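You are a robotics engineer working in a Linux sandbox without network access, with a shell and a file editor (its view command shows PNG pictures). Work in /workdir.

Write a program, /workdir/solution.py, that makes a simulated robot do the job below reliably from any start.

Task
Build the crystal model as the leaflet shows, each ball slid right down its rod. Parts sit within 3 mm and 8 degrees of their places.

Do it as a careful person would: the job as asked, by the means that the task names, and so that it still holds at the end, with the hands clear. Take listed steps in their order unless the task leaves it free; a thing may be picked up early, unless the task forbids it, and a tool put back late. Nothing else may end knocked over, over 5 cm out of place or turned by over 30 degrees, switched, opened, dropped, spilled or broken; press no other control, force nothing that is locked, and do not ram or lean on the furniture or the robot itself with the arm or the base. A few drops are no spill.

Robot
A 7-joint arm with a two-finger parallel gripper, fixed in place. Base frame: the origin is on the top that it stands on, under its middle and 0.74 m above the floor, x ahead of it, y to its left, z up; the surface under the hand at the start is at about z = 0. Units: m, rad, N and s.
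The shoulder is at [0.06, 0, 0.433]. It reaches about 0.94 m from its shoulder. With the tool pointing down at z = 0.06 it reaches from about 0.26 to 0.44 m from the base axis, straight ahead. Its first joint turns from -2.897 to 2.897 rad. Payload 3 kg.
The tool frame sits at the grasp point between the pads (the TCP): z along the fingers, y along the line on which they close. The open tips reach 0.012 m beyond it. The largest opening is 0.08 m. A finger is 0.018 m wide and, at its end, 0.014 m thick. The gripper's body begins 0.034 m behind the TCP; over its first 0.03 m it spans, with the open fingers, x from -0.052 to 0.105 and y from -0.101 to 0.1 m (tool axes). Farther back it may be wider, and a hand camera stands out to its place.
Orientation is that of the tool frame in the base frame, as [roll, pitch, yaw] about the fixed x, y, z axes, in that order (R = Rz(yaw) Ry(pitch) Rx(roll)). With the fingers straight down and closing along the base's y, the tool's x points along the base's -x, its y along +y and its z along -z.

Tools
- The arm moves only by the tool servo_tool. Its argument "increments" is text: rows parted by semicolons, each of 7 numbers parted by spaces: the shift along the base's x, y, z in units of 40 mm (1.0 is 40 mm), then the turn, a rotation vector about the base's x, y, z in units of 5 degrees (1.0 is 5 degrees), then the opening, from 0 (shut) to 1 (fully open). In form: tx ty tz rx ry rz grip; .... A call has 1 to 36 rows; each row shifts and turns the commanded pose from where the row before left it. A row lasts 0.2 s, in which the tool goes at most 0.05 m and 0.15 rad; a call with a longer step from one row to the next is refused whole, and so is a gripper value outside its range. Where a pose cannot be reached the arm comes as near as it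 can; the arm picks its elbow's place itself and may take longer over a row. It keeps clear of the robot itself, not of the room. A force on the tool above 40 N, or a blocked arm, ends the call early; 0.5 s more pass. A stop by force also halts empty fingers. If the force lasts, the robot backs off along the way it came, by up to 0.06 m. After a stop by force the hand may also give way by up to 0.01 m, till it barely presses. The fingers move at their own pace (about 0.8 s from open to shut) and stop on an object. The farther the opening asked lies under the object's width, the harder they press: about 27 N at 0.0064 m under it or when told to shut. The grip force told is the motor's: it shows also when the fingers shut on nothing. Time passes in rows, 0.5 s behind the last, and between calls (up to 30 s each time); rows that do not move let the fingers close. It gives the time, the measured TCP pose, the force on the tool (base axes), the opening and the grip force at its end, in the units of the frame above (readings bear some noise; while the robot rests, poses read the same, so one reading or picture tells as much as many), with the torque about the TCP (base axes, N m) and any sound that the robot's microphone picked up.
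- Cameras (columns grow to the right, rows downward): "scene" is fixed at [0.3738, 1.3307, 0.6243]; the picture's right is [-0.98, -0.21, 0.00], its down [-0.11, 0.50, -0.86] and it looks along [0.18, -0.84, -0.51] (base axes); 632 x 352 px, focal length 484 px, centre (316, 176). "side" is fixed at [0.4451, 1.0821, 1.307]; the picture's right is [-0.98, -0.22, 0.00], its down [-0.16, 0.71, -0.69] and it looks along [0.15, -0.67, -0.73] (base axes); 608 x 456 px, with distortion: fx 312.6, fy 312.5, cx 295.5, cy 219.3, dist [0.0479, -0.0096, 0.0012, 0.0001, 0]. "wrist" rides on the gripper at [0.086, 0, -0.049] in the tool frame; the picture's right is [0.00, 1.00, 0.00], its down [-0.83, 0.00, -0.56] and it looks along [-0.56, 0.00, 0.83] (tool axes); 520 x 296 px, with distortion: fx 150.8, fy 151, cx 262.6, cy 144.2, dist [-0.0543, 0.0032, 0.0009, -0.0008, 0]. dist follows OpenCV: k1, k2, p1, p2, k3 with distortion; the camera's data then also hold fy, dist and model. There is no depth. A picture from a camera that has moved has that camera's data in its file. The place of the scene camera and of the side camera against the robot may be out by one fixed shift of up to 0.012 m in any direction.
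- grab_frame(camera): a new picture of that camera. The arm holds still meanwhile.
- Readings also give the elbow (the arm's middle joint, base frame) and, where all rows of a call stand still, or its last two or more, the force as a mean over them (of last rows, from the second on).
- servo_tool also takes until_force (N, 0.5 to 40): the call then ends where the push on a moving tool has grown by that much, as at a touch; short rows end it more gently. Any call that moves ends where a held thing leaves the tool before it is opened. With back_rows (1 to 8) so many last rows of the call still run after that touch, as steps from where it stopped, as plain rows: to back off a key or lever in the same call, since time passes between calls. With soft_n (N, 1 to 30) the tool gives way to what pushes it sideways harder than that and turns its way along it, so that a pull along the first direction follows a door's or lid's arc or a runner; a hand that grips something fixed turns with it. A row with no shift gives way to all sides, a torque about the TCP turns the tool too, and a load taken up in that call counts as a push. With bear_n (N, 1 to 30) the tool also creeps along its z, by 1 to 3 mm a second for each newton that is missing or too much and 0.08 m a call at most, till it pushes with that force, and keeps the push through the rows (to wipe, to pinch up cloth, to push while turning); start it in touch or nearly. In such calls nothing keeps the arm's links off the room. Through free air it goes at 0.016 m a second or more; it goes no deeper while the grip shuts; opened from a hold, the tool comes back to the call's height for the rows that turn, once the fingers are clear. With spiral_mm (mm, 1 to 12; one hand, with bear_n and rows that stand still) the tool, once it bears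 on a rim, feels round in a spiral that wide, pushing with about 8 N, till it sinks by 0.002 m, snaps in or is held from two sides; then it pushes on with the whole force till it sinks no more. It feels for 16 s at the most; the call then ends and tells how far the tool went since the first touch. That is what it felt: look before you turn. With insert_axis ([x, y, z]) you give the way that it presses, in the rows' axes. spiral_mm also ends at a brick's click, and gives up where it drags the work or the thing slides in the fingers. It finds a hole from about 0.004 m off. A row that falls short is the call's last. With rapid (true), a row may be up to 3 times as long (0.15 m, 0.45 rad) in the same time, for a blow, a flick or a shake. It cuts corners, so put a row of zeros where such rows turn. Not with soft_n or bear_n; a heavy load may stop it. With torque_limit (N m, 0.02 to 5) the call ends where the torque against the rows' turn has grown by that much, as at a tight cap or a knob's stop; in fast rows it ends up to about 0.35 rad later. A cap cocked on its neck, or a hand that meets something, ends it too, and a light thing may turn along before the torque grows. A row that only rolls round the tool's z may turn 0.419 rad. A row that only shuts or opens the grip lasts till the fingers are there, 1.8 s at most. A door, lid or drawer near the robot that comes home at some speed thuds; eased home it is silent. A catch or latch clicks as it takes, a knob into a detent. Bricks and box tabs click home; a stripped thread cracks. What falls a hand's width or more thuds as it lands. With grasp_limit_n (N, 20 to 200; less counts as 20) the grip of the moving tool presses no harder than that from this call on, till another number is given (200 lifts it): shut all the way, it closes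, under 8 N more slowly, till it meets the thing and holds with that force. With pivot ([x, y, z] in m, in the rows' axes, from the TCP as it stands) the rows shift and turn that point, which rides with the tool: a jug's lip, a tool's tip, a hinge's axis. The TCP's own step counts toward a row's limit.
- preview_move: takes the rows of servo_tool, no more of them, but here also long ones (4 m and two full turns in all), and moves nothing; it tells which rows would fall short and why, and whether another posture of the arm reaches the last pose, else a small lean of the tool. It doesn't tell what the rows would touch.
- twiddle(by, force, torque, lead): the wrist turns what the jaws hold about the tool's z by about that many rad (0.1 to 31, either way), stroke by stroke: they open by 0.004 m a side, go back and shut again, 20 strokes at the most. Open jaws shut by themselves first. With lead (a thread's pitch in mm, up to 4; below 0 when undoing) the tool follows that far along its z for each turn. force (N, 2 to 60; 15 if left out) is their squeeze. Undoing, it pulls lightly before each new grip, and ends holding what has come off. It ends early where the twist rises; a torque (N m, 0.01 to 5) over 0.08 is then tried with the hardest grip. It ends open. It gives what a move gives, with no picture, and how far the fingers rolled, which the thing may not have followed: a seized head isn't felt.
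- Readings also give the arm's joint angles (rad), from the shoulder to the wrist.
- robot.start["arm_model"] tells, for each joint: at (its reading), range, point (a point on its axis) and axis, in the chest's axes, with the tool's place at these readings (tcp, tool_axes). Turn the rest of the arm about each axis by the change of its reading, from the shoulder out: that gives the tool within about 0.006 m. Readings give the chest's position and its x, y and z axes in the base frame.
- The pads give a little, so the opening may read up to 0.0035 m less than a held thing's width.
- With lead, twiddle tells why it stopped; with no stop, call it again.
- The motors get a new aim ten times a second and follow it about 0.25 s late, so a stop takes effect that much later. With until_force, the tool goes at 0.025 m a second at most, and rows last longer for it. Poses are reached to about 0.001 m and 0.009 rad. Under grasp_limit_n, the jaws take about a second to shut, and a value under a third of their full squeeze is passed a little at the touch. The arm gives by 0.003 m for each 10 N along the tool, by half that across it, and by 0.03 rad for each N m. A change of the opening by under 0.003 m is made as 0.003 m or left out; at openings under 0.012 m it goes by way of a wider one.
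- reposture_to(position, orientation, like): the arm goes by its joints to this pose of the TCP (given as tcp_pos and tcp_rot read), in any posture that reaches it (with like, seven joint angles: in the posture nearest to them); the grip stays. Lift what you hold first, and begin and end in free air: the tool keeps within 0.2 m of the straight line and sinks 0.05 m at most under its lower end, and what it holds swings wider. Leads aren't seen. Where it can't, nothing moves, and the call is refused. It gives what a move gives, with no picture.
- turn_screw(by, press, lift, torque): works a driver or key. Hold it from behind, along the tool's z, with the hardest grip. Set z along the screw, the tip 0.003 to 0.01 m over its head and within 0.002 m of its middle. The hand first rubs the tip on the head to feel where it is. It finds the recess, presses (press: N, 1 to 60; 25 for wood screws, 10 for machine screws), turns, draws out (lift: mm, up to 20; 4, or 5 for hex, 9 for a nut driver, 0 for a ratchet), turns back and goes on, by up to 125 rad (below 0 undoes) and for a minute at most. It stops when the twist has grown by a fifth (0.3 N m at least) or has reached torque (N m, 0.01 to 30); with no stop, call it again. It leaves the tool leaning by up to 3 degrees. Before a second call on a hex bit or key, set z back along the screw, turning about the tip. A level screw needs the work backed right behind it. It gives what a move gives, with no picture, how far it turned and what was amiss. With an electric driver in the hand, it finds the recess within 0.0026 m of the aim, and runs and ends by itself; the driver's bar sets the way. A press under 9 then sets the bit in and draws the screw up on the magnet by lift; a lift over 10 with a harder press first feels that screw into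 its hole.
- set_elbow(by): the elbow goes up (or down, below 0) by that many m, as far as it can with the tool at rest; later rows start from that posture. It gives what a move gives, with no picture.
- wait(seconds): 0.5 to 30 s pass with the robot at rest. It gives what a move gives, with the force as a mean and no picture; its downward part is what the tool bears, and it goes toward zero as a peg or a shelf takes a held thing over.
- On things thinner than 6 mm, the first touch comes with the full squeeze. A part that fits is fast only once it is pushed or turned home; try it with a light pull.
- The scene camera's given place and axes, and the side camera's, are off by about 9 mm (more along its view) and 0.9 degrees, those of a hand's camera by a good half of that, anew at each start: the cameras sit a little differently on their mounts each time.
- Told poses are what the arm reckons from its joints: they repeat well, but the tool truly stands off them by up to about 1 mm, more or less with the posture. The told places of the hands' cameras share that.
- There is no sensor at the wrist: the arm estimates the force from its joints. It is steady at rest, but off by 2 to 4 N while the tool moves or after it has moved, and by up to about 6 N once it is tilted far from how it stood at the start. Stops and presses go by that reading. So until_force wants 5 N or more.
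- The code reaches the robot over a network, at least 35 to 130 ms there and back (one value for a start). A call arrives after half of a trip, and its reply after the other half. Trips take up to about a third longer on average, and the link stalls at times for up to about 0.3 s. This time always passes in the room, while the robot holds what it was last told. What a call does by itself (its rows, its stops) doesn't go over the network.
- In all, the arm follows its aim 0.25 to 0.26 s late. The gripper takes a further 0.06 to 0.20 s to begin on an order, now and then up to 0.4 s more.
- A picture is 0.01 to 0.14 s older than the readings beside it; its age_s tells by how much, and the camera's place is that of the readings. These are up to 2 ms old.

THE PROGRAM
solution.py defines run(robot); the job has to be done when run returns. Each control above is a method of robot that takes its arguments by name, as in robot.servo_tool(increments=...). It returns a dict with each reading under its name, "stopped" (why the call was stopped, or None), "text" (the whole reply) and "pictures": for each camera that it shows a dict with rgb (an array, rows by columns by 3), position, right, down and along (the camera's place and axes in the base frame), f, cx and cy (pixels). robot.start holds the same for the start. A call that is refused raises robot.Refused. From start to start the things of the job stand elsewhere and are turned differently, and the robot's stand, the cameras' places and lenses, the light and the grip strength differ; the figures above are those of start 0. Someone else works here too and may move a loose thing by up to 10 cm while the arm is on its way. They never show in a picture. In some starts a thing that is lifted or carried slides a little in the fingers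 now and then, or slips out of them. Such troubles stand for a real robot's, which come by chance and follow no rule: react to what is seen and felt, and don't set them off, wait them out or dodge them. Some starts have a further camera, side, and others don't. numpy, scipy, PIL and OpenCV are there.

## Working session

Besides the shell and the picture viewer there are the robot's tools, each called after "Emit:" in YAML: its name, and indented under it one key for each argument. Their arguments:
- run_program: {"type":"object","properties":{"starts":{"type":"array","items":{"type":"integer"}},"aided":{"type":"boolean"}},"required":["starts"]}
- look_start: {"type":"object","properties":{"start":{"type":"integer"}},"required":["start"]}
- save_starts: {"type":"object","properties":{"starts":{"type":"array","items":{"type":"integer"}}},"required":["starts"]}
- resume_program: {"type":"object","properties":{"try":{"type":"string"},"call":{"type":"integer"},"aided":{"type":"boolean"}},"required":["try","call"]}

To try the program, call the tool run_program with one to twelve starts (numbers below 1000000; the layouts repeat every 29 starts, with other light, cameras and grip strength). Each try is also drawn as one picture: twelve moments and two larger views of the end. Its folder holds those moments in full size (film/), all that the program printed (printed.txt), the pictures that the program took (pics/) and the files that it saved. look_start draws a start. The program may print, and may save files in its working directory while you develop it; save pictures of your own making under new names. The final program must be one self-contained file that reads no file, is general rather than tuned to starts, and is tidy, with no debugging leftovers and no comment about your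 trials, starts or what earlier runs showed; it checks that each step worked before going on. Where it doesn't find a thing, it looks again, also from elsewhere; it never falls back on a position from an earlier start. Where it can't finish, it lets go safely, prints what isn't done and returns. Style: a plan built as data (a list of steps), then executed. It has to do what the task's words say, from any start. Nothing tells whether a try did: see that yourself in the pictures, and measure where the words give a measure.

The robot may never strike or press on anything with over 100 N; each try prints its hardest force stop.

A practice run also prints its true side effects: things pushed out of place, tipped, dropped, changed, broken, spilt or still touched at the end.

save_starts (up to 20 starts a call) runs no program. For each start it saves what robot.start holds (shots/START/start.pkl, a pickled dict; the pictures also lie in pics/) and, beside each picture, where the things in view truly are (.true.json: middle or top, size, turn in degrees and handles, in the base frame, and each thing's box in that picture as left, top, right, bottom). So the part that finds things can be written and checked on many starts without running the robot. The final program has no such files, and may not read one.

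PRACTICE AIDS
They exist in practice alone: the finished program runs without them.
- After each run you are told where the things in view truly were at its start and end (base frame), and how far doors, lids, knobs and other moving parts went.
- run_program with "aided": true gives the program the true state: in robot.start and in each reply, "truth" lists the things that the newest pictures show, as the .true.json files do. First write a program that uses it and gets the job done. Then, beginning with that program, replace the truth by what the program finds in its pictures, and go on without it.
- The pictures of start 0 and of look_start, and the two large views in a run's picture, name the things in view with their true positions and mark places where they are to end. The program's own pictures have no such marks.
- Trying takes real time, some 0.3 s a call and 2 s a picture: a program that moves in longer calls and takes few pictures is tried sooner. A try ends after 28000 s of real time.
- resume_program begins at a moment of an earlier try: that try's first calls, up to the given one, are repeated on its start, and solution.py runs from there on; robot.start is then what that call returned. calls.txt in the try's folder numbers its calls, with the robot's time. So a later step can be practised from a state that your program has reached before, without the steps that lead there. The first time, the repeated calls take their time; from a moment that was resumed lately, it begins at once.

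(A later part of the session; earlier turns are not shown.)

Emit:
run_program:
  starts: [0,1,2,3,4,5]
  aided: true

```text
start 0: the program ran to its end; ended at 272 s after 189 calls; force stops 0; side effects: none; picture: runs/025_start0/film.png
truly, at the start (base frame, m): crystal model base middle [0.557, 0.416, 0.088], turned 162.0 degrees; long-stemmed green ball middle [0.795, 0.175, 0.063], turned 129.0 degrees; plain green ball middle [0.846, 0.216, 0.025], turned 129.0 degrees; long-stemmed green ball middle [0.758, 0.22, 0.063], turned 129.0 degrees; plain green ball middle [0.81, 0.262, 0.025], turned 129.0 degrees; long-stemmed green ball middle [0.722, 0.266, 0.063], turned 129.0 degrees; plain green ball middle [0.774, 0.307, 0.025], turned 129.0 degrees; long-stemmed green ball middle [0.686, 0.311, 0.063], turned 129.0 degrees; plain green ball middle [0.738, 0.352, 0.025], turned 129.0 degrees; red ball middle [0.457, 0.547, 0.021], turned 135.0 degrees; red ball middle [0.375, 0.629, 0.021], turned 135.0 degrees; red ball middle [0.259, 0.7, 0.013], turned 29.0 degrees; red ball middle [0.504, 0.593, 0.021], turned 135.0 degrees; red ball middle [0.463, 0.634, 0.021], turned 135.0 degrees; red ball middle [0.422, 0.675, 0.021], turned 135.0 degrees; two-stemmed blue ball middle [0.416, 0.588, 0.05], turned 135.0 degrees
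truly, at the end (base frame, m): crystal model base middle [0.557, 0.416, 0.088], turned 162.0 degrees; long-stemmed green ball middle [0.795, 0.175, 0.063], turned 129.0 degrees; plain green ball middle [0.846, 0.216, 0.025], turned 129.0 degrees; long-stemmed green ball middle [0.758, 0.22, 0.063], turned 129.0 degrees; plain green ball middle [0.81, 0.262, 0.025], turned 129.0 degrees; long-stemmed green ball middle [0.522, 0.486, 0.076], turned 153.0 degrees; plain green ball middle [0.774, 0.307, 0.025], turned 129.0 degrees; long-stemmed green ball middle [0.55, 0.282, 0.055], turned 129.0 degrees; plain green ball middle [0.738, 0.352, 0.025], turned 129.0 degrees; red ball middle [0.458, 0.547, 0.021], turned 135.0 degrees; red ball middle [0.376, 0.629, 0.021], turned 135.0 degrees; red ball middle [0.259, 0.7, 0.013], turned 29.0 degrees; red ball middle [0.504, 0.593, 0.021], turned 135.0 degrees; red ball middle [0.558, 0.417, 0.038], turned 119.0 degrees; red ball middle [0.422, 0.675, 0.021], turned 135.0 degrees; two-stemmed blue ball middle [0.558, 0.416, 0.093], turned 100.0 degrees
Trouble: the two-stemmed blue ball has slipped out.
Trouble: the long-stemmed green ball has slipped out.
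The model is built.

start 1: the program ran to its end; ended at 272 s after 189 calls; force stops 0; side effects: none; picture: runs/025_start1/film.png
truly, at the start (base frame, m): crystal model base middle [0.7, -0.01, 0.088], turned 91.0 degrees; long-stemmed green ball middle [0.693, -0.353, 0.063], turned 87.0 degrees; plain green ball middle [0.759, -0.357, 0.025], turned 87.0 degrees; long-stemmed green ball middle [0.696, -0.295, 0.063], turned 87.0 degrees; plain green ball middle [0.762, -0.299, 0.025], turned 87.0 degrees; long-stemmed green ball middle [0.699, -0.237, 0.063], turned 87.0 degrees; plain green ball middle [0.765, -0.241, 0.025], turned 87.0 degrees; long-stemmed green ball middle [0.702, -0.179, 0.063], turned 87.0 degrees; plain green ball middle [0.768, -0.183, 0.025], turned 87.0 degrees; red ball middle [0.725, 0.174, 0.021], turned -103.0 degrees; red ball middle [0.684, 0.263, 0.021], turned -9.0 degrees; red ball middle [0.591, 0.351, 0.013], turned 150.0 degrees; red ball middle [0.776, 0.163, 0.021], turned 90.0 degrees; red ball middle [0.776, 0.221, 0.021], turned 90.0 degrees; red ball middle [0.76, 0.289, 0.021], turned 138.0 degrees; two-stemmed blue ball middle [0.71, 0.221, 0.05], turned 90.0 degrees
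truly, at the end (base frame, m): crystal model base middle [0.7, -0.01, 0.088], turned 91.0 degrees; long-stemmed green ball middle [0.693, -0.353, 0.063], turned 87.0 degrees; plain green ball middle [0.759, -0.357, 0.025], turned 87.0 degrees; long-stemmed green ball middle [0.696, -0.295, 0.063], turned 87.0 degrees; plain green ball middle [0.762, -0.299, 0.025], turned 87.0 degrees; long-stemmed green ball middle [0.754, 0.046, 0.076], turned 106.0 degrees; plain green ball middle [0.765, -0.241, 0.025], turned 87.0 degrees; long-stemmed green ball middle [0.597, -0.105, 0.055], turned 87.0 degrees; plain green ball middle [0.768, -0.183, 0.025], turned 87.0 degrees; red ball middle [0.725, 0.174, 0.021], turned -103.0 degrees; red ball middle [0.684, 0.263, 0.021], turned -9.0 degrees; red ball middle [0.591, 0.351, 0.013], turned 150.0 degrees; red ball middle [0.776, 0.163, 0.021], turned 90.0 degrees; red ball middle [0.776, 0.221, 0.021], turned 90.0 degrees; red ball middle [0.7, -0.011, 0.038], turned 137.0 degrees; two-stemmed blue ball middle [0.7, -0.01, 0.093], turned 127.0 degrees
Trouble: the two-stemmed blue ball has slipped out.
Trouble: the long-stemmed green ball has slipped out.
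The model is built.

start 2: the program ran to its end; ended at 496 s after 301 calls; force stops 0; side effects: none; picture: runs/025_start2/film.png
truly, at the start (base frame, m): crystal model base middle [0.666, 0.097, 0.088], turned -103.0 degrees; long-stemmed green ball middle [0.706, -0.238, 0.063], turned 95.0 degrees; plain green ball middle [0.772, -0.232, 0.025], turned 95.0 degrees; long-stemmed green ball middle [0.701, -0.18, 0.063], turned 95.0 degrees; plain green ball middle [0.767, -0.174, 0.025], turned 95.0 degrees; long-stemmed green ball middle [0.696, -0.122, 0.063], turned 95.0 degrees; plain green ball middle [0.761, -0.116, 0.025], turned 95.0 degrees; long-stemmed green ball middle [0.69, -0.065, 0.063], turned 95.0 degrees; plain green ball middle [0.756, -0.058, 0.025], turned 95.0 degrees; red ball middle [0.632, 0.28, 0.013], turned -163.0 degrees; red ball middle [0.687, 0.368, 0.021], turned 115.0 degrees; red ball middle [0.639, 0.456, 0.013], turned -33.0 degrees; red ball middle [0.776, 0.263, 0.021], turned 90.0 degrees; red ball middle [0.776, 0.321, 0.021], turned 90.0 degrees; red ball middle [0.776, 0.379, 0.021], turned 90.0 degrees; two-stemmed blue ball middle [0.71, 0.321, 0.05], turned 90.0 degrees
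truly, at the end (base frame, m): crystal model base middle [0.666, 0.097, 0.088], turned -103.0 degrees; long-stemmed green ball middle [0.758, -0.254, 0.017], turned 45.0 degrees; plain green ball middle [0.772, -0.232, 0.025], turned 96.0 degrees; long-stemmed green ball middle [0.706, 0.03, 0.076], turned 132.0 degrees; plain green ball middle [0.767, -0.174, 0.025], turned 95.0 degrees; long-stemmed green ball middle [0.696, -0.122, 0.063], turned 95.0 degrees; plain green ball middle [0.761, -0.116, 0.025], turned 95.0 degrees; long-stemmed green ball middle [0.69, -0.065, 0.063], turned 95.0 degrees; plain green ball middle [0.756, -0.058, 0.025], turned 95.0 degrees; red ball middle [0.617, 0.283, 0.013], turned -176.0 degrees; red ball middle [0.687, 0.368, 0.021], turned 115.0 degrees; red ball middle [0.639, 0.456, 0.013], turned -33.0 degrees; red ball middle [0.666, 0.097, 0.038], turned 78.0 degrees; red ball middle [0.776, 0.321, 0.021], turned 90.0 degrees; red ball middle [0.776, 0.379, 0.021], turned 90.0 degrees; two-stemmed blue ball middle [0.665, 0.096, 0.093], turned -35.0 degrees
Trouble: the two-stemmed blue ball has slipped out.
Trouble: the long-stemmed green ball has slipped out.
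The model is built.

start 3: the program ran to its end; ended at 441 s after 290 calls; force stops 0; side effects: none; picture: runs/025_start3/film.png
truly, at the start (base frame, m): crystal model base middle [0.504, 0.504, 0.088], turned -163.0 degrees; long-stemmed green ball middle [0.754, 0.234, 0.063], turned -29.0 degrees; plain green ball middle [0.792, 0.292, 0.025], turned 131.0 degrees; long-stemmed green ball middle [0.704, 0.293, 0.063], turned 131.0 degrees; plain green ball middle [0.754, 0.336, 0.025], turned 131.0 degrees; long-stemmed green ball middle [0.666, 0.337, 0.063], turned 131.0 degrees; plain green ball middle [0.716, 0.38, 0.025], turned 131.0 degrees; long-stemmed green ball middle [0.628, 0.381, 0.063], turned 131.0 degrees; plain green ball middle [0.678, 0.424, 0.025], turned 131.0 degrees; red ball middle [0.387, 0.617, 0.021], turned 135.0 degrees; red ball middle [0.304, 0.699, 0.021], turned 135.0 degrees; red ball middle [0.218, 0.666, 0.013], turned -32.0 degrees; red ball middle [0.433, 0.664, 0.021], turned 135.0 degrees; red ball middle [0.392, 0.705, 0.021], turned 135.0 degrees; red ball middle [0.351, 0.746, 0.021], turned 135.0 degrees; two-stemmed blue ball middle [0.346, 0.658, 0.05], turned 135.0 degrees
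truly, at the end (base frame, m): crystal model base middle [0.504, 0.504, 0.088], turned -163.0 degrees; long-stemmed green ball middle [0.754, 0.234, 0.063], turned -29.0 degrees; plain green ball middle [0.792, 0.292, 0.025], turned 131.0 degrees; long-stemmed green ball middle [0.704, 0.293, 0.063], turned 131.0 degrees; plain green ball middle [0.754, 0.336, 0.025], turned 131.0 degrees; long-stemmed green ball middle [0.666, 0.337, 0.063], turned 131.0 degrees; plain green ball middle [0.716, 0.38, 0.025], turned 131.0 degrees; long-stemmed green ball middle [0.628, 0.381, 0.063], turned 131.0 degrees; plain green ball middle [0.678, 0.424, 0.025], turned 131.0 degrees; red ball middle [0.387, 0.617, 0.021], turned 135.0 degrees; red ball middle [0.505, 0.503, 0.038], turned 108.0 degrees; red ball middle [0.218, 0.666, 0.013], turned -32.0 degrees; red ball middle [0.499, 0.625, 0.015], turned -66.0 degrees; red ball middle [0.392, 0.705, 0.021], turned 135.0 degrees; red ball middle [0.351, 0.746, 0.021], turned 135.0 degrees; two-stemmed blue ball middle [0.394, 0.477, 0.012], turned -17.0 degrees
Trouble: the red ball has slipped out.
Trouble: the two-stemmed blue ball has slipped out.
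Trouble: the hand has no room to take the part.
Trouble: the hand has no room to take the part.
Trouble: the hand has no room to take the part.
Stopped: the two-stemmed blue ball couldn't be put on the centre rod. Not done: 1 x two-stemmed blue ball on the centre rod; 1 x long-stemmed green ball on the foot of a corner rod

start 4: the program ran to its end; ended at 273 s after 188 calls; force stops 0; side effects: none; picture: runs/025_start4/film.png
truly, at the start (base frame, m): crystal model base middle [0.704, 0.074, 0.088], turned 93.0 degrees; long-stemmed green ball middle [0.71, -0.299, 0.063], turned 87.0 degrees; plain green ball middle [0.771, -0.329, 0.025], turned 73.0 degrees; long-stemmed green ball middle [0.713, -0.241, 0.063], turned 87.0 degrees; plain green ball middle [0.779, -0.244, 0.025], turned 87.0 degrees; long-stemmed green ball middle [0.715, -0.183, 0.063], turned 87.0 degrees; plain green ball middle [0.781, -0.186, 0.025], turned 87.0 degrees; long-stemmed green ball middle [0.735, -0.113, 0.063], turned 85.0 degrees; plain green ball middle [0.784, -0.128, 0.025], turned 87.0 degrees; red ball middle [0.71, 0.213, 0.021], turned 90.0 degrees; red ball middle [0.723, 0.315, 0.021], turned 81.0 degrees; red ball middle [0.695, 0.45, 0.013], turned -141.0 degrees; red ball middle [0.776, 0.213, 0.021], turned 90.0 degrees; red ball middle [0.776, 0.271, 0.021], turned 90.0 degrees; red ball middle [0.776, 0.329, 0.021], turned 90.0 degrees; two-stemmed blue ball middle [0.71, 0.271, 0.05], turned 90.0 degrees
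truly, at the end (base frame, m): crystal model base middle [0.704, 0.074, 0.088], turned 93.0 degrees; long-stemmed green ball middle [0.71, -0.299, 0.063], turned 87.0 degrees; plain green ball middle [0.771, -0.329, 0.025], turned 73.0 degrees; long-stemmed green ball middle [0.713, -0.241, 0.063], turned 87.0 degrees; plain green ball middle [0.779, -0.244, 0.025], turned 87.0 degrees; long-stemmed green ball middle [0.756, 0.131, 0.076], turned 108.0 degrees; plain green ball middle [0.781, -0.186, 0.025], turned 87.0 degrees; long-stemmed green ball middle [0.686, -0.011, 0.076], turned 100.0 degrees; plain green ball middle [0.784, -0.128, 0.025], turned 87.0 degrees; red ball middle [0.71, 0.213, 0.021], turned 90.0 degrees; red ball middle [0.723, 0.315, 0.021], turned 81.0 degrees; red ball middle [0.695, 0.45, 0.013], turned -141.0 degrees; red ball middle [0.776, 0.213, 0.021], turned 90.0 degrees; red ball middle [0.704, 0.074, 0.038], turned 78.0 degrees; red ball middle [0.776, 0.329, 0.021], turned 90.0 degrees; two-stemmed blue ball middle [0.704, 0.074, 0.093], turned 76.0 degrees
Trouble: the two-stemmed blue ball has slipped out.
Trouble: the long-stemmed green ball has slipped out.
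The model is built.

start 5: the program ran to its end; ended at 274 s after 185 calls; force stops 0; side effects: none; picture: runs/025_start5/film.png
truly, at the start (base frame, m): crystal model base middle [0.692, 0.023, 0.088], turned 86.0 degrees; long-stemmed green ball middle [0.688, -0.293, 0.063], turned 85.0 degrees; plain green ball middle [0.754, -0.299, 0.025], turned 85.0 degrees; long-stemmed green ball middle [0.693, -0.236, 0.063], turned 85.0 degrees; plain green ball middle [0.759, -0.241, 0.025], turned 85.0 degrees; long-stemmed green ball middle [0.698, -0.178, 0.063], turned 85.0 degrees; plain green ball middle [0.764, -0.183, 0.025], turned 85.0 degrees; long-stemmed green ball middle [0.703, -0.12, 0.063], turned 85.0 degrees; plain green ball middle [0.769, -0.126, 0.025], turned 85.0 degrees; red ball middle [0.696, 0.223, 0.021], turned 76.0 degrees; red ball middle [0.703, 0.342, 0.021], turned 69.0 degrees; red ball middle [0.627, 0.414, 0.013], turned -178.0 degrees; red ball middle [0.846, 0.18, 0.013], turned 112.0 degrees; red ball middle [0.757, 0.265, 0.021], turned -139.0 degrees; red ball middle [0.769, 0.369, 0.021], turned -123.0 degrees; two-stemmed blue ball middle [0.71, 0.279, 0.05], turned 76.0 degrees
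truly, at the end (base frame, m): crystal model base middle [0.692, 0.023, 0.088], turned 86.0 degrees; long-stemmed green ball middle [0.636, -0.088, 0.055], turned 98.0 degrees; plain green ball middle [0.754, -0.299, 0.025], turned 85.0 degrees; long-stemmed green ball middle [0.633, -0.027, 0.076], turned 100.0 degrees; plain green ball middle [0.759, -0.241, 0.025], turned 85.0 degrees; long-stemmed green ball middle [0.698, -0.178, 0.063], turned 85.0 degrees; plain green ball middle [0.764, -0.183, 0.025], turned 85.0 degrees; long-stemmed green ball middle [0.703, -0.12, 0.063], turned 85.0 degrees; plain green ball middle [0.769, -0.126, 0.025], turned 85.0 degrees; red ball middle [0.696, 0.223, 0.021], turned 76.0 degrees; red ball middle [0.703, 0.342, 0.021], turned 69.0 degrees; red ball middle [0.627, 0.414, 0.013], turned -178.0 degrees; red ball middle [0.846, 0.18, 0.013], turned 112.0 degrees; red ball middle [0.757, 0.265, 0.021], turned -139.0 degrees; red ball middle [0.692, 0.024, 0.038], turned 170.0 degrees; two-stemmed blue ball middle [0.692, 0.023, 0.093], turned 43.0 degrees
Trouble: the two-stemmed blue ball has slipped out.
Trouble: the long-stemmed green ball has slipped out.
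The model is built.
```

```bash
cd /workdir && for s in 0 1 2 3 4 5; do echo == $s; grep -n "TROUBLE\|DROP\|^shift\|^pick\|^survey\|LEANT\|inspect\|  put\|leaflet" runs/025_start$s/notes.txt | cut -c1-200; done; grep -h "dq" runs/025_start*/notes.txt | sed 's/.*dq//' | head -40
```

```text
== 0
5:   leaflet 32.855 0.460 -0.117 0.305 0.422
25:survey [-0.0013  0.0004  0.0066 -0.     -0.0045 -0.0077] [ 0.0007 -0.0007 -0.0007] lllltrrrprprrpp 2 # 13
26:pick red ball [0.4646 0.6347 0.0216] r 0.753 room 1.162 tilt 5.000 t 46.200
45:pick two-stemmed blue ball [0.4177 0.588  0.0495] r 0.688 room 3.108 tilt 15.000 t 79.600
53:DROP two-stemmed blue ball [0.4925 0.4469 0.2148] r 0.622 base 0.073
54:TROUBLE the two-stemmed blue ball has slipped out None 0.000 102.400 # 21
57:   leaflet 33.864 0.462 -0.127 0.293 0.420
76:survey [-0.0013  0.0004  0.0066 -0.     -0.0045 -0.0077] [ 0.0006 -0.0007 -0.0004] llltlrprrrprpp 2 # 32
77:pick two-stemmed blue ball [0.4664 0.4608 0.041 ] r 0.614 room 2.355 tilt 25.000 t 141.600
96:pick long-stemmed green ball [0.6875 0.3109 0.0243] r 0.700 room 3.031 tilt 15.000 t 177.100
104:DROP long-stemmed green ball [0.5206 0.2761 0.165 ] r 0.537 base 0.145
105:TROUBLE the long-stemmed green ball has slipped out None 0.000 195.700 # 40
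108:   leaflet 32.863 0.460 -0.124 0.299 0.423
126:survey [-0.0013  0.0004  0.0066 -0.     -0.0045 -0.0077] [ 0.0006 -0.0007 -0.0005] llllprrrprrpp 2 # 51
127:pick long-stemmed green ball [0.7235 0.2654 0.0247] r 0.715 room 3.106 tilt 15.000 t 233.800
== 1
5:   leaflet 11.154 0.530 -0.140 0.242 0.382
25:survey [-0.0045 -0.0067  0.0075 -0.0014 -0.0078  0.0029] [-0.0006  0.001  -0.0003] lllltrrrrrprppp 2 # 13
26:pick red ball [0.7591 0.2893 0.0217] r 0.757 room 1.103 tilt 15.000 t 42.500
45:pick two-stemmed blue ball [0.7093 0.2214 0.0499] r 0.686 room 3.099 tilt 15.000 t 77.800
53:DROP two-stemmed blue ball [0.6702 0.1646 0.1247] r 0.632 base 0.177
54:TROUBLE the two-stemmed blue ball has slipped out None 0.000 97.800 # 21
57:   leaflet 11.129 0.529 -0.140 0.242 0.382
76:survey [-0.0045 -0.0067  0.0075 -0.0014 -0.0078  0.0029] [-0.0006  0.001  -0.0002] lllltrrprrrppp 2 # 32
77:pick two-stemmed blue ball [0.6831 0.189  0.0497] r 0.651 room 3.013 tilt 15.000 t 137.700
96:pick long-stemmed green ball [ 0.7014 -0.1786  0.025 ] r 0.666 room 3.126 tilt 15.000 t 175.700
104:DROP long-stemmed green ball [ 0.5797 -0.0907  0.1652] r 0.528 base 0.145
105:TROUBLE the long-stemmed green ball has slipped out None 0.000 196.100 # 40
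108:   leaflet 11.147 0.531 -0.136 0.242 0.378
126:survey [-0.0045 -0.0067  0.0075 -0.0014 -0.0078  0.0029] [-0.0006  0.001  -0.0003] llllrrprrrppp 2 # 51
127:pick long-stemmed green ball [ 0.6983 -0.2365  0.0248] r 0.681 room 3.074 tilt 15.000 t 234.600
== 2
5:   leaflet 8.110 0.523 -0.099 0.321 0.420
25:survey [-0.     -0.0061  0.0029  0.0053  0.0086 -0.0063] [-0.0007  0.0004 -0.0007] ltlllrrprrrprpp 2 # 13
26:pick red ball [0.777  0.2635 0.0214] r 0.764 room 1.039 tilt 15.000 t 41.700
45:pick two-stemmed blue ball [0.7108 0.3217 0.0495] r 0.726 room 3.258 tilt 15.000 t 81.500
53:DROP two-stemmed blue ball [0.6737 0.1329 0.2699] r 0.628 base 0.037
54:TROUBLE the two-stemmed blue ball has slipped out None 0.000 101.100 # 21
57:   leaflet 9.101 0.524 -0.100 0.313 0.413
76:survey [-0.     -0.0061  0.0029  0.0053  0.0086 -0.0063] [-0.0006  0.0005 -0.0008] llllrrprrrpppt? 2 # 32
78:  inspect two-stemmed blue ball [0.6576 0.2914 0.0133] [-0.0142 -0.9858  0.1671] true err [ 0.6 -0.6  1.3] tilt 99 # 37
79:shift two-stemmed blue ball [0.6576 0.2914 0.0133] [-0.0142 -0.9858  0.1671] 0.030 -0.180 [0.5537 0.3787 0.    ] [9. 9.]
88:   put [0.555  0.3777 0.0133] [ 0.9195 -0.3557  0.1671] true err [  1.   -1.3 -24.7] tilt 98 [1.4 0.7 3.9] # 41
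90:  inspect two-stemmed blue ball [0.5552 0.3775 0.0129] [ 0.9183 -0.3534  0.1787] true err [ 1.2 -0.5  0.9] tilt 99 # 46
91:shift two-stemmed blue ball [0.5552 0.3775 0.0129] [ 0.9183 -0.3534  0.1787] 0.030 0.800 [0.5537 0.3787 0.    ] [ 24.     -55.7063]
100:   put [0.553  0.3801 0.0427] [ 0.0018 -0.0006  1.    ] true err [ -2.    2.1 -23.3] tilt 178 [2.3 2.7 4.7] # 50
102:  inspect two-stemmed blue ball [0.5556 0.378  0.0419] [0. 0. 1.] true err [ 0.6 -0.  -0.1] tilt 180 # 55
103:pick two-stemmed blue ball [0.5556 0.378  0.0419] r 0.623 room 3.009 tilt 15.000 t 363.000
121:pick long-stemmed green ball [ 0.7074 -0.2382  0.024 ] r 0.690 room 3.128 tilt 15.000 t 397.300
129:DROP long-stemmed green ball [ 0.6841 -0.1856  0.2352] r 0.651 base 0.284
130:TROUBLE the long-stemmed green ball has slipped out None 0.000 416.600 # 63
133:   leaflet 8.089 0.522 -0.095 0.321 0.416
153:survey [-0.     -0.0061  0.0029  0.0053  0.0086 -0.0063] [-0.0007  0.0004 -0.0004] lllrrprrrppl?p 2 # 74
154:pick long-stemmed green ball [ 0.702  -0.1804  0.0238] r 0.667 room 3.050 tilt 15.000 t 454.100
== 3
5:   leaflet 30.586 0.481 0.002 0.421 0.420
25:survey [ 0.0003 -0.0037  0.0072 -0.0017 -0.0015  0.0011] [ 0.0003  0.001  -0.0004] tllllrrrrprprpp 2 # 13
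26:pick red ball [0.4332 0.6639 0.021 ] r 0.762 room 1.117 tilt 10.000 t 42.000
33:DROP red ball [0.4565 0.6073 0.1632] r 0.725 base 0.114
34:TROUBLE the red ball has slipped out stopped in row 9: the held thing left the tool; the commanded pose is now the measured one 0.000 65.700 # 15
37:   leaflet 30.598 0.481 0.001 0.421 0.420
57:survey [ 0.0003 -0.0037  0.0072 -0.0017 -0.0015  0.0011] [ 0.0002  0.0011 -0.0004] llltlrrprrprpr?p 2 # 26
58:pick red ball [0.3046 0.6993 0.0214] r 0.741 room 1.033 tilt 15.000 t 107.100
76:pick two-stemmed blue ball [0.3457 0.6586 0.0489] r 0.718 room 3.166 tilt 15.000 t 142.900
84:DROP two-stemmed blue ball [0.352  0.583  0.1302] r 0.652 base 0.172
85:TROUBLE the two-stemmed blue ball has slipped out None 0.000 160.700 # 34
88:   leaflet 30.585 0.481 0.002 0.421 0.420
107:survey [ 0.0003 -0.0037  0.0072 -0.0017 -0.0015  0.0011] [ 0.0002  0.0011 -0.0002] llllrrrpprppt?r? 2 # 45
109:  inspect two-stemmed blue ball [0.3944 0.4774 0.0128] [-0.1379  0.9761  0.1679] true err [0.4 0.4 0.8] tilt 99 # 50
110:shift two-stemmed blue ball [0.3944 0.4774 0.0128] [-0.1379  0.9761  0.1679] 0.000 -0.785 [0.3304 0.5004 0.    ] [-6. -6.]
111:TROUBLE the hand has no room to take the part None 0.040 251.400 # 50
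114:   leaflet 30.575 0.481 0.004 0.421 0.418
133:survey [ 0.0003 -0.0037  0.0072 -0.0017 -0.0015  0.0011] [ 0.0002  0.001  -0.0003] llllrrrrpppt?pr? 2 # 61
135:  inspect two-stemmed blue ball [0.3943 0.4776 0.0124] [-0.1389  0.9761  0.1673] true err [0.3 0.6 0.4] tilt 99 # 66
136:shift two-stemmed blue ball [0.3943 0.4776 0.0124] [-0.1389  0.9761  0.1673] 0.000 -0.788 [0.3304 0.5324 0.    ] [-6. -6.]
137:TROUBLE the hand has no room to take the part None 0.040 345.600 # 66
140:   leaflet 30.582 0.481 0.002 0.421 0.420
159:survey [ 0.0003 -0.0037  0.0072 -0.0017 -0.0015  0.0011] [ 0.0003  0.001  -0.0003] llllrrrrpppr?pt? 2 # 77
161:  inspect two-stemmed blue ball [0.3942 0.4773 0.0125] [-0.1364  0.9828  0.1247] true err [0.2 0.3 0.5] tilt 99 # 82
162:shift two-stemmed blue ball [0.3942 0.4773 0.0125] [-0.1364  0.9828  0.1247] 0.000 -0.777 [0.3304 0.5324 0.    ] [-6. -6.]
163:TROUBLE the hand has no room to take the part None 0.040 436.000 # 82
== 4
5:   leaflet 8.555 0.529 -0.088 0.325 0.413
25:survey [-0.0033  0.0038 -0.0039  0.0065  0.0002 -0.0055] [-0.001   0.0003 -0.0006] lllltrrrrrpprpp 2 # 13
26:pick red ball [0.7775 0.2714 0.0213] r 0.767 room 0.998 tilt 5.000 t 42.700
45:pick two-stemmed blue ball [0.7115 0.2715 0.0488] r 0.706 room 3.181 tilt 15.000 t 76.500
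53:DROP two-stemmed blue ball [0.6294 0.198  0.1599] r 0.603 base 0.145
54:TROUBLE the two-stemmed blue ball has slipped out None 0.000 97.500 # 21
57:   leaflet 8.542 0.528 -0.091 0.326 0.417
76:survey [-0.0033  0.0038 -0.0039  0.0065  0.0002 -0.0055] [-0.001   0.0003 -0.0007] lllltrrrrprppp 2 # 32
77:pick two-stemmed blue ball [0.6498 0.2172 0.0418] r 0.629 room 3.497 tilt 15.000 t 139.100
96:pick long-stemmed green ball [ 0.7365 -0.1131  0.0253] r 0.686 room 3.488 tilt 15.000 t 175.800
104:DROP long-stemmed green ball [0.7047 0.0261 0.2801] r 0.645 base 0.048
105:TROUBLE the long-stemmed green ball has slipped out None 0.000 194.400 # 40
108:   leaflet 8.554 0.528 -0.088 0.325 0.414
126:survey [-0.0033  0.0038 -0.0039  0.0065  0.0002 -0.0055] [-0.0011  0.0003 -0.0005] llllrrrprprpp 2 # 51
127:pick long-stemmed green ball [ 0.7167 -0.1832  0.0244] r 0.682 room 3.058 tilt 15.000 t 233.200
== 5
4:   leaflet -3.831 0.521 -0.127 0.338 0.464
24:survey [-0.0011  0.0027  0.0022 -0.0029  0.0029  0.0096] [-0.     -0.0008 -0.0004] tllllrprrrrpprp 2 # 12
25:pick red ball [0.7686 0.3694 0.0213] r 0.799 room 1.000 tilt 15.000 t 40.800
44:pick two-stemmed blue ball [0.7107 0.28   0.0489] r 0.708 room 3.182 tilt 15.000 t 75.000
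51:DROP two-stemmed blue ball [0.6371 0.1682 0.1557] r 0.601 base 0.155
52:TROUBLE the two-stemmed blue ball has slipped out None 0.000 96.900 # 20
55:   leaflet -3.830 0.521 -0.131 0.342 0.473
74:survey [-0.0011  0.0027  0.0022 -0.0029  0.0029  0.0096] [-0.0001 -0.0009 -0.0001] lllltrpprrrppr 2 # 31
75:pick two-stemmed blue ball [0.656  0.1977 0.0409] r 0.628 room 3.009 tilt 15.000 t 137.900
94:pick long-stemmed green ball [ 0.6892 -0.2929  0.0243] r 0.694 room 3.147 tilt 15.000 t 176.200
101:DROP long-stemmed green ball [ 0.6345 -0.0605  0.2902] r 0.578 base 0.103
102:TROUBLE the long-stemmed green ball has slipped out None 0.000 195.800 # 39
105:   leaflet -3.841 0.521 -0.131 0.338 0.468
123:survey [-0.0011  0.0027  0.0022 -0.0029  0.0029  0.0096] [-0.0002 -0.0009  0.0002] llllrprrprrpp 2 # 50
124:pick long-stemmed green ball [ 0.6941 -0.2353  0.0237] r 0.676 room 3.080 tilt 15.000 t 233.100
 [-0.01 -0.    0.02  0.   -0.03  0.    0.01]
 [-0.04 -0.    0.05  0.01 -0.07 -0.02  0.04]
 [ 0.03  0.   -0.04  0.    0.04 -0.02 -0.02]
 [ 0.02 -0.   -0.02  0.01  0.02 -0.01 -0.01]
 [-0. -0.  0. -0. -0.  0. -0.]
 [ 0.   -0.   -0.    0.01  0.   -0.   -0.  ]
 [-0.01 -0.    0.02  0.   -0.03 -0.01  0.02]
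 [-0.03 -0.    0.04  0.01 -0.05 -0.01  0.03]
 [ 0.03 -0.   -0.03  0.01  0.03 -0.01 -0.01]
 [ 0.02  0.   -0.02 -0.    0.02 -0.   -0.01]
 [-0.01  0.    0.02 -0.01 -0.03  0.    0.01]
 [-0.02  0.    0.03 -0.   -0.03 -0.    0.02]
 [-0.03 -0.01  0.03  0.   -0.06  0.    0.04]
 [-0.02 -0.    0.02  0.   -0.02 -0.01  0.01]
 [-0.06 -0.    0.06  0.01 -0.07 -0.02  0.04]
 [-0.01 -0.    0.02  0.   -0.02 -0.01  0.01]
 [-0.02 -0.    0.02  0.   -0.03 -0.01  0.02]
 [-0.02 -0.    0.03 -0.   -0.04  0.    0.01]
 [ 0.02 -0.   -0.03  0.    0.04 -0.   -0.02]
 [ 0.01 -0.   -0.01  0.    0.02 -0.   -0.01]
 [ 0. -0.  0.  0. -0. -0.  0.]
 [-0.01 -0.    0.02  0.   -0.02 -0.01  0.01]
 [ 0.01 -0.   -0.01  0.    0.01 -0.   -0.01]
 [ 0.01  0.   -0.01 -0.    0.02  0.   -0.01]
 [ 0.02 -0.   -0.03  0.01  0.03 -0.01 -0.02]
 [-0.02 -0.    0.03  0.   -0.05  0.    0.02]
 [-0.02  0.    0.02 -0.   -0.03 -0.    0.02]
 [-0.05 -0.    0.05  0.01 -0.06 -0.02  0.04]
 [-0.01 -0.    0.01  0.   -0.01 -0.    0.01]
 [-0.01 -0.    0.02 -0.   -0.03  0.    0.02]
```

View /workdir/runs/025_start3/film.png

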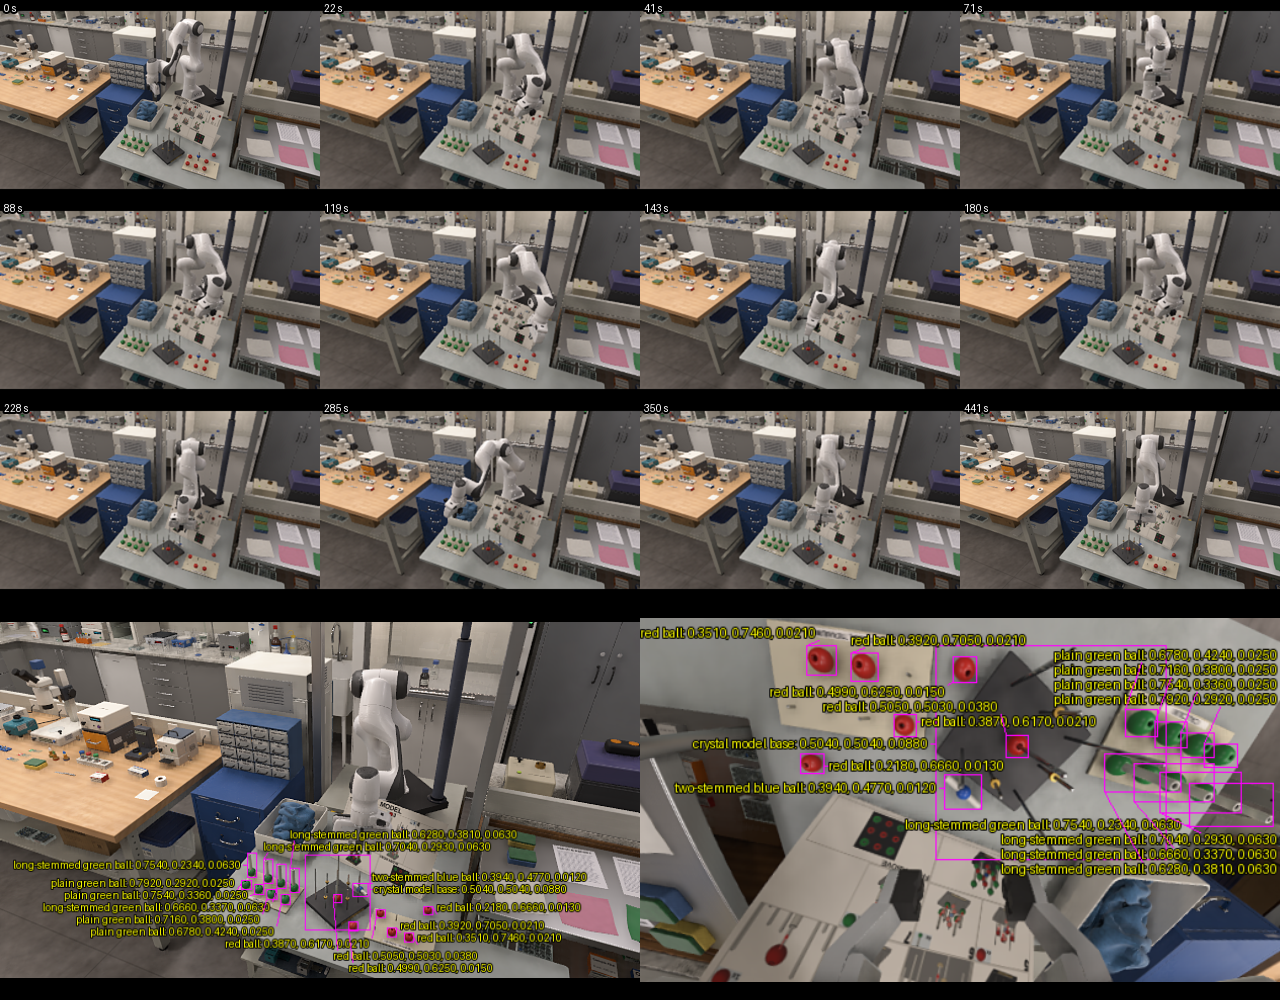

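```bash
cd /workdir && sed -n 1,160p src/f_base.py | grep -n "class Chart" -A75 | head -110
```

```text
5:class Chart:
6-    """A square grid on the bench round a middle point."""
7-    CELL, COUNT = 0.004, 320
8-    LEVELS = np.arange(0, 0.44, 0.008)
9-
10-    def __init__(self, middle):
11-        self.corner = middle * LEVEL - self.CELL * self.COUNT / 2 * LEVEL
12-        x, y = np.meshgrid(np.arange(self.COUNT), np.arange(self.COUNT), indexing="ij")
13-        self.points = self.corner + self.CELL * np.stack([x, y, 0 * x], -1)
14-
15-    def at(self, layer, points):
16-        """The values of a flat layer, or of one with a third axis for the LEVELS."""
17-        cells = ((points - self.corner) / [self.CELL, self.CELL, self.LEVELS[1]])[..., :layer.ndim]
18-        values = ndimage.map_coordinates(layer, cells.reshape(-1, layer.ndim).T, order=1, mode="nearest")
19-        return values.reshape(points.shape[:-1])
20-
21-    def distances(self, tops):
22-        """How far each cell is, at each of the LEVELS, from columns of these heights; below zero within them."""
23-        def within(mask):
24-            return np.minimum(cv2.distanceTransform(np.uint8(mask), cv2.DIST_L2, 5) * self.CELL, 1)
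25-
26-        levels = self.LEVELS.astype(np.float32)
27-        beside = np.stack([within(tops <= level) for level in levels], -1)
28-        return np.stack([np.hypot(beside[..., :k + 1], levels[k::-1]).min(-1)
29-                         - np.clip(tops - level, 0, within(tops > level)) for k, level in enumerate(levels)], -1)
30-
31-    def tints(self, view, height):
32-        """Log brightness, redness and blueness of the plane at this height against the bench's; NaN where unseen."""
33-        points = self.points + height * UP
34-        rgb = np.log(view.sample(view.rgb, points) + 3)
35-        layer = np.stack([rgb[..., 1], rgb[..., 0] - rgb[..., 1], rgb[..., 2] - rgb[..., 1]], -1)
36-        seen = view.shows(points) & (unit(view.place - points)[..., 2] > 0.5)
37-        usual = layer[seen & (np.abs(reach_of(points) - 0.72) < 0.16) & (length(points - view.place) < 0.75)]
38-        if len(usual) < 500:
39-            return np.full_like(layer, np.nan)
40-        bench = np.median(usual[usual[:, 0] > np.percentile(usual[:, 0], 30)], 0)
41-        return np.where(seen[..., None], layer - bench, np.nan)
42-
43-    def colours(self, views, height):
44-        """The median of the views' tints."""
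45-        layers = np.sort([self.tints(view, height) for view in views], 0)
46-        count = np.isfinite(layers).sum(0, keepdims=True)
47-        low, high = (np.take_along_axis(layers, np.maximum(k, 0), 0)[0] for k in ((count - 1) // 2, count // 2))
48-        return np.nan_to_num((low + high) / 2).astype(np.float32)
49-
50-    def grounds(self, views, seeds):
51-        """For each view, where it shows the bare bench that reaches to the seeds, and where the floor beyond."""
52-        def patches(mask, sources):
53-            labels, _ = ndimage.label(ndimage.binary_erosion(mask, np.ones((3, 3))))
54-            seeded = (np.bincount(labels.ravel(), sources.ravel()) > 30) & (np.bincount(labels.ravel()) > 800)
55-            return ndimage.binary_dilation(seeded[labels] & (labels > 0), np.ones((5, 5)))
56-
57-        tints, reach = np.array([self.tints(view, 0.0) for view in views]), reach_of(self.points)
58-        bright, red, blue = np.moveaxis(tints, -1, 0)
59-        even = np.array([view.sample(view.slope, self.points) < 0.035 for view in views])
60-        bench = even & (red - blue < 0.04) & (np.abs(blue) < 0.07) & (bright > -0.7)
61-        floor = even & (np.abs(tints - np.nanmedian(tints[:, reach > 1.05], (0, 1))) < [0.35, 0.035, 0.035]).all(-1)
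62-        return (np.array([patches(mask, seeds) for mask in bench]),
63-                np.array([patches(mask, reach > 0.9) for mask in floor]))
64-
65-    def carve(self, views, grounds):
66-        """For each cell, the lowest height through which two views have seen the ground."""
67-        tops = np.full(self.points.shape[:2], np.inf)
68-        for height in self.LEVELS[self.LEVELS < 0.27][::-1]:
69-            through = 0
70-            for view, ground in zip(views, grounds):
71-                eye, gain = (view.place - self.corner)[1::-1] / self.CELL, 1 - height / view.place[2]
72-                shrink = np.column_stack([gain * np.eye(2), (1 - gain) * eye])
73-                through = through + cv2.warpAffine(ground.astype(np.float32), shrink, ground.shape) * (gain > 0.1)
74-            tops[through > 1.5] = height
75-        return tops
76-
77-    def rectangles(self, layer, half, wanted):
78-        """The best places (score, middle, yaw) of rectangles in which the layer is higher than round about."""
79-        size = int((length(half) + 0.025) / self.CELL)
80-        local = self.CELL * np.stack(np.meshgrid(*2 * [np.arange(-size, size + 1)], indexing="ij"), -1)
```

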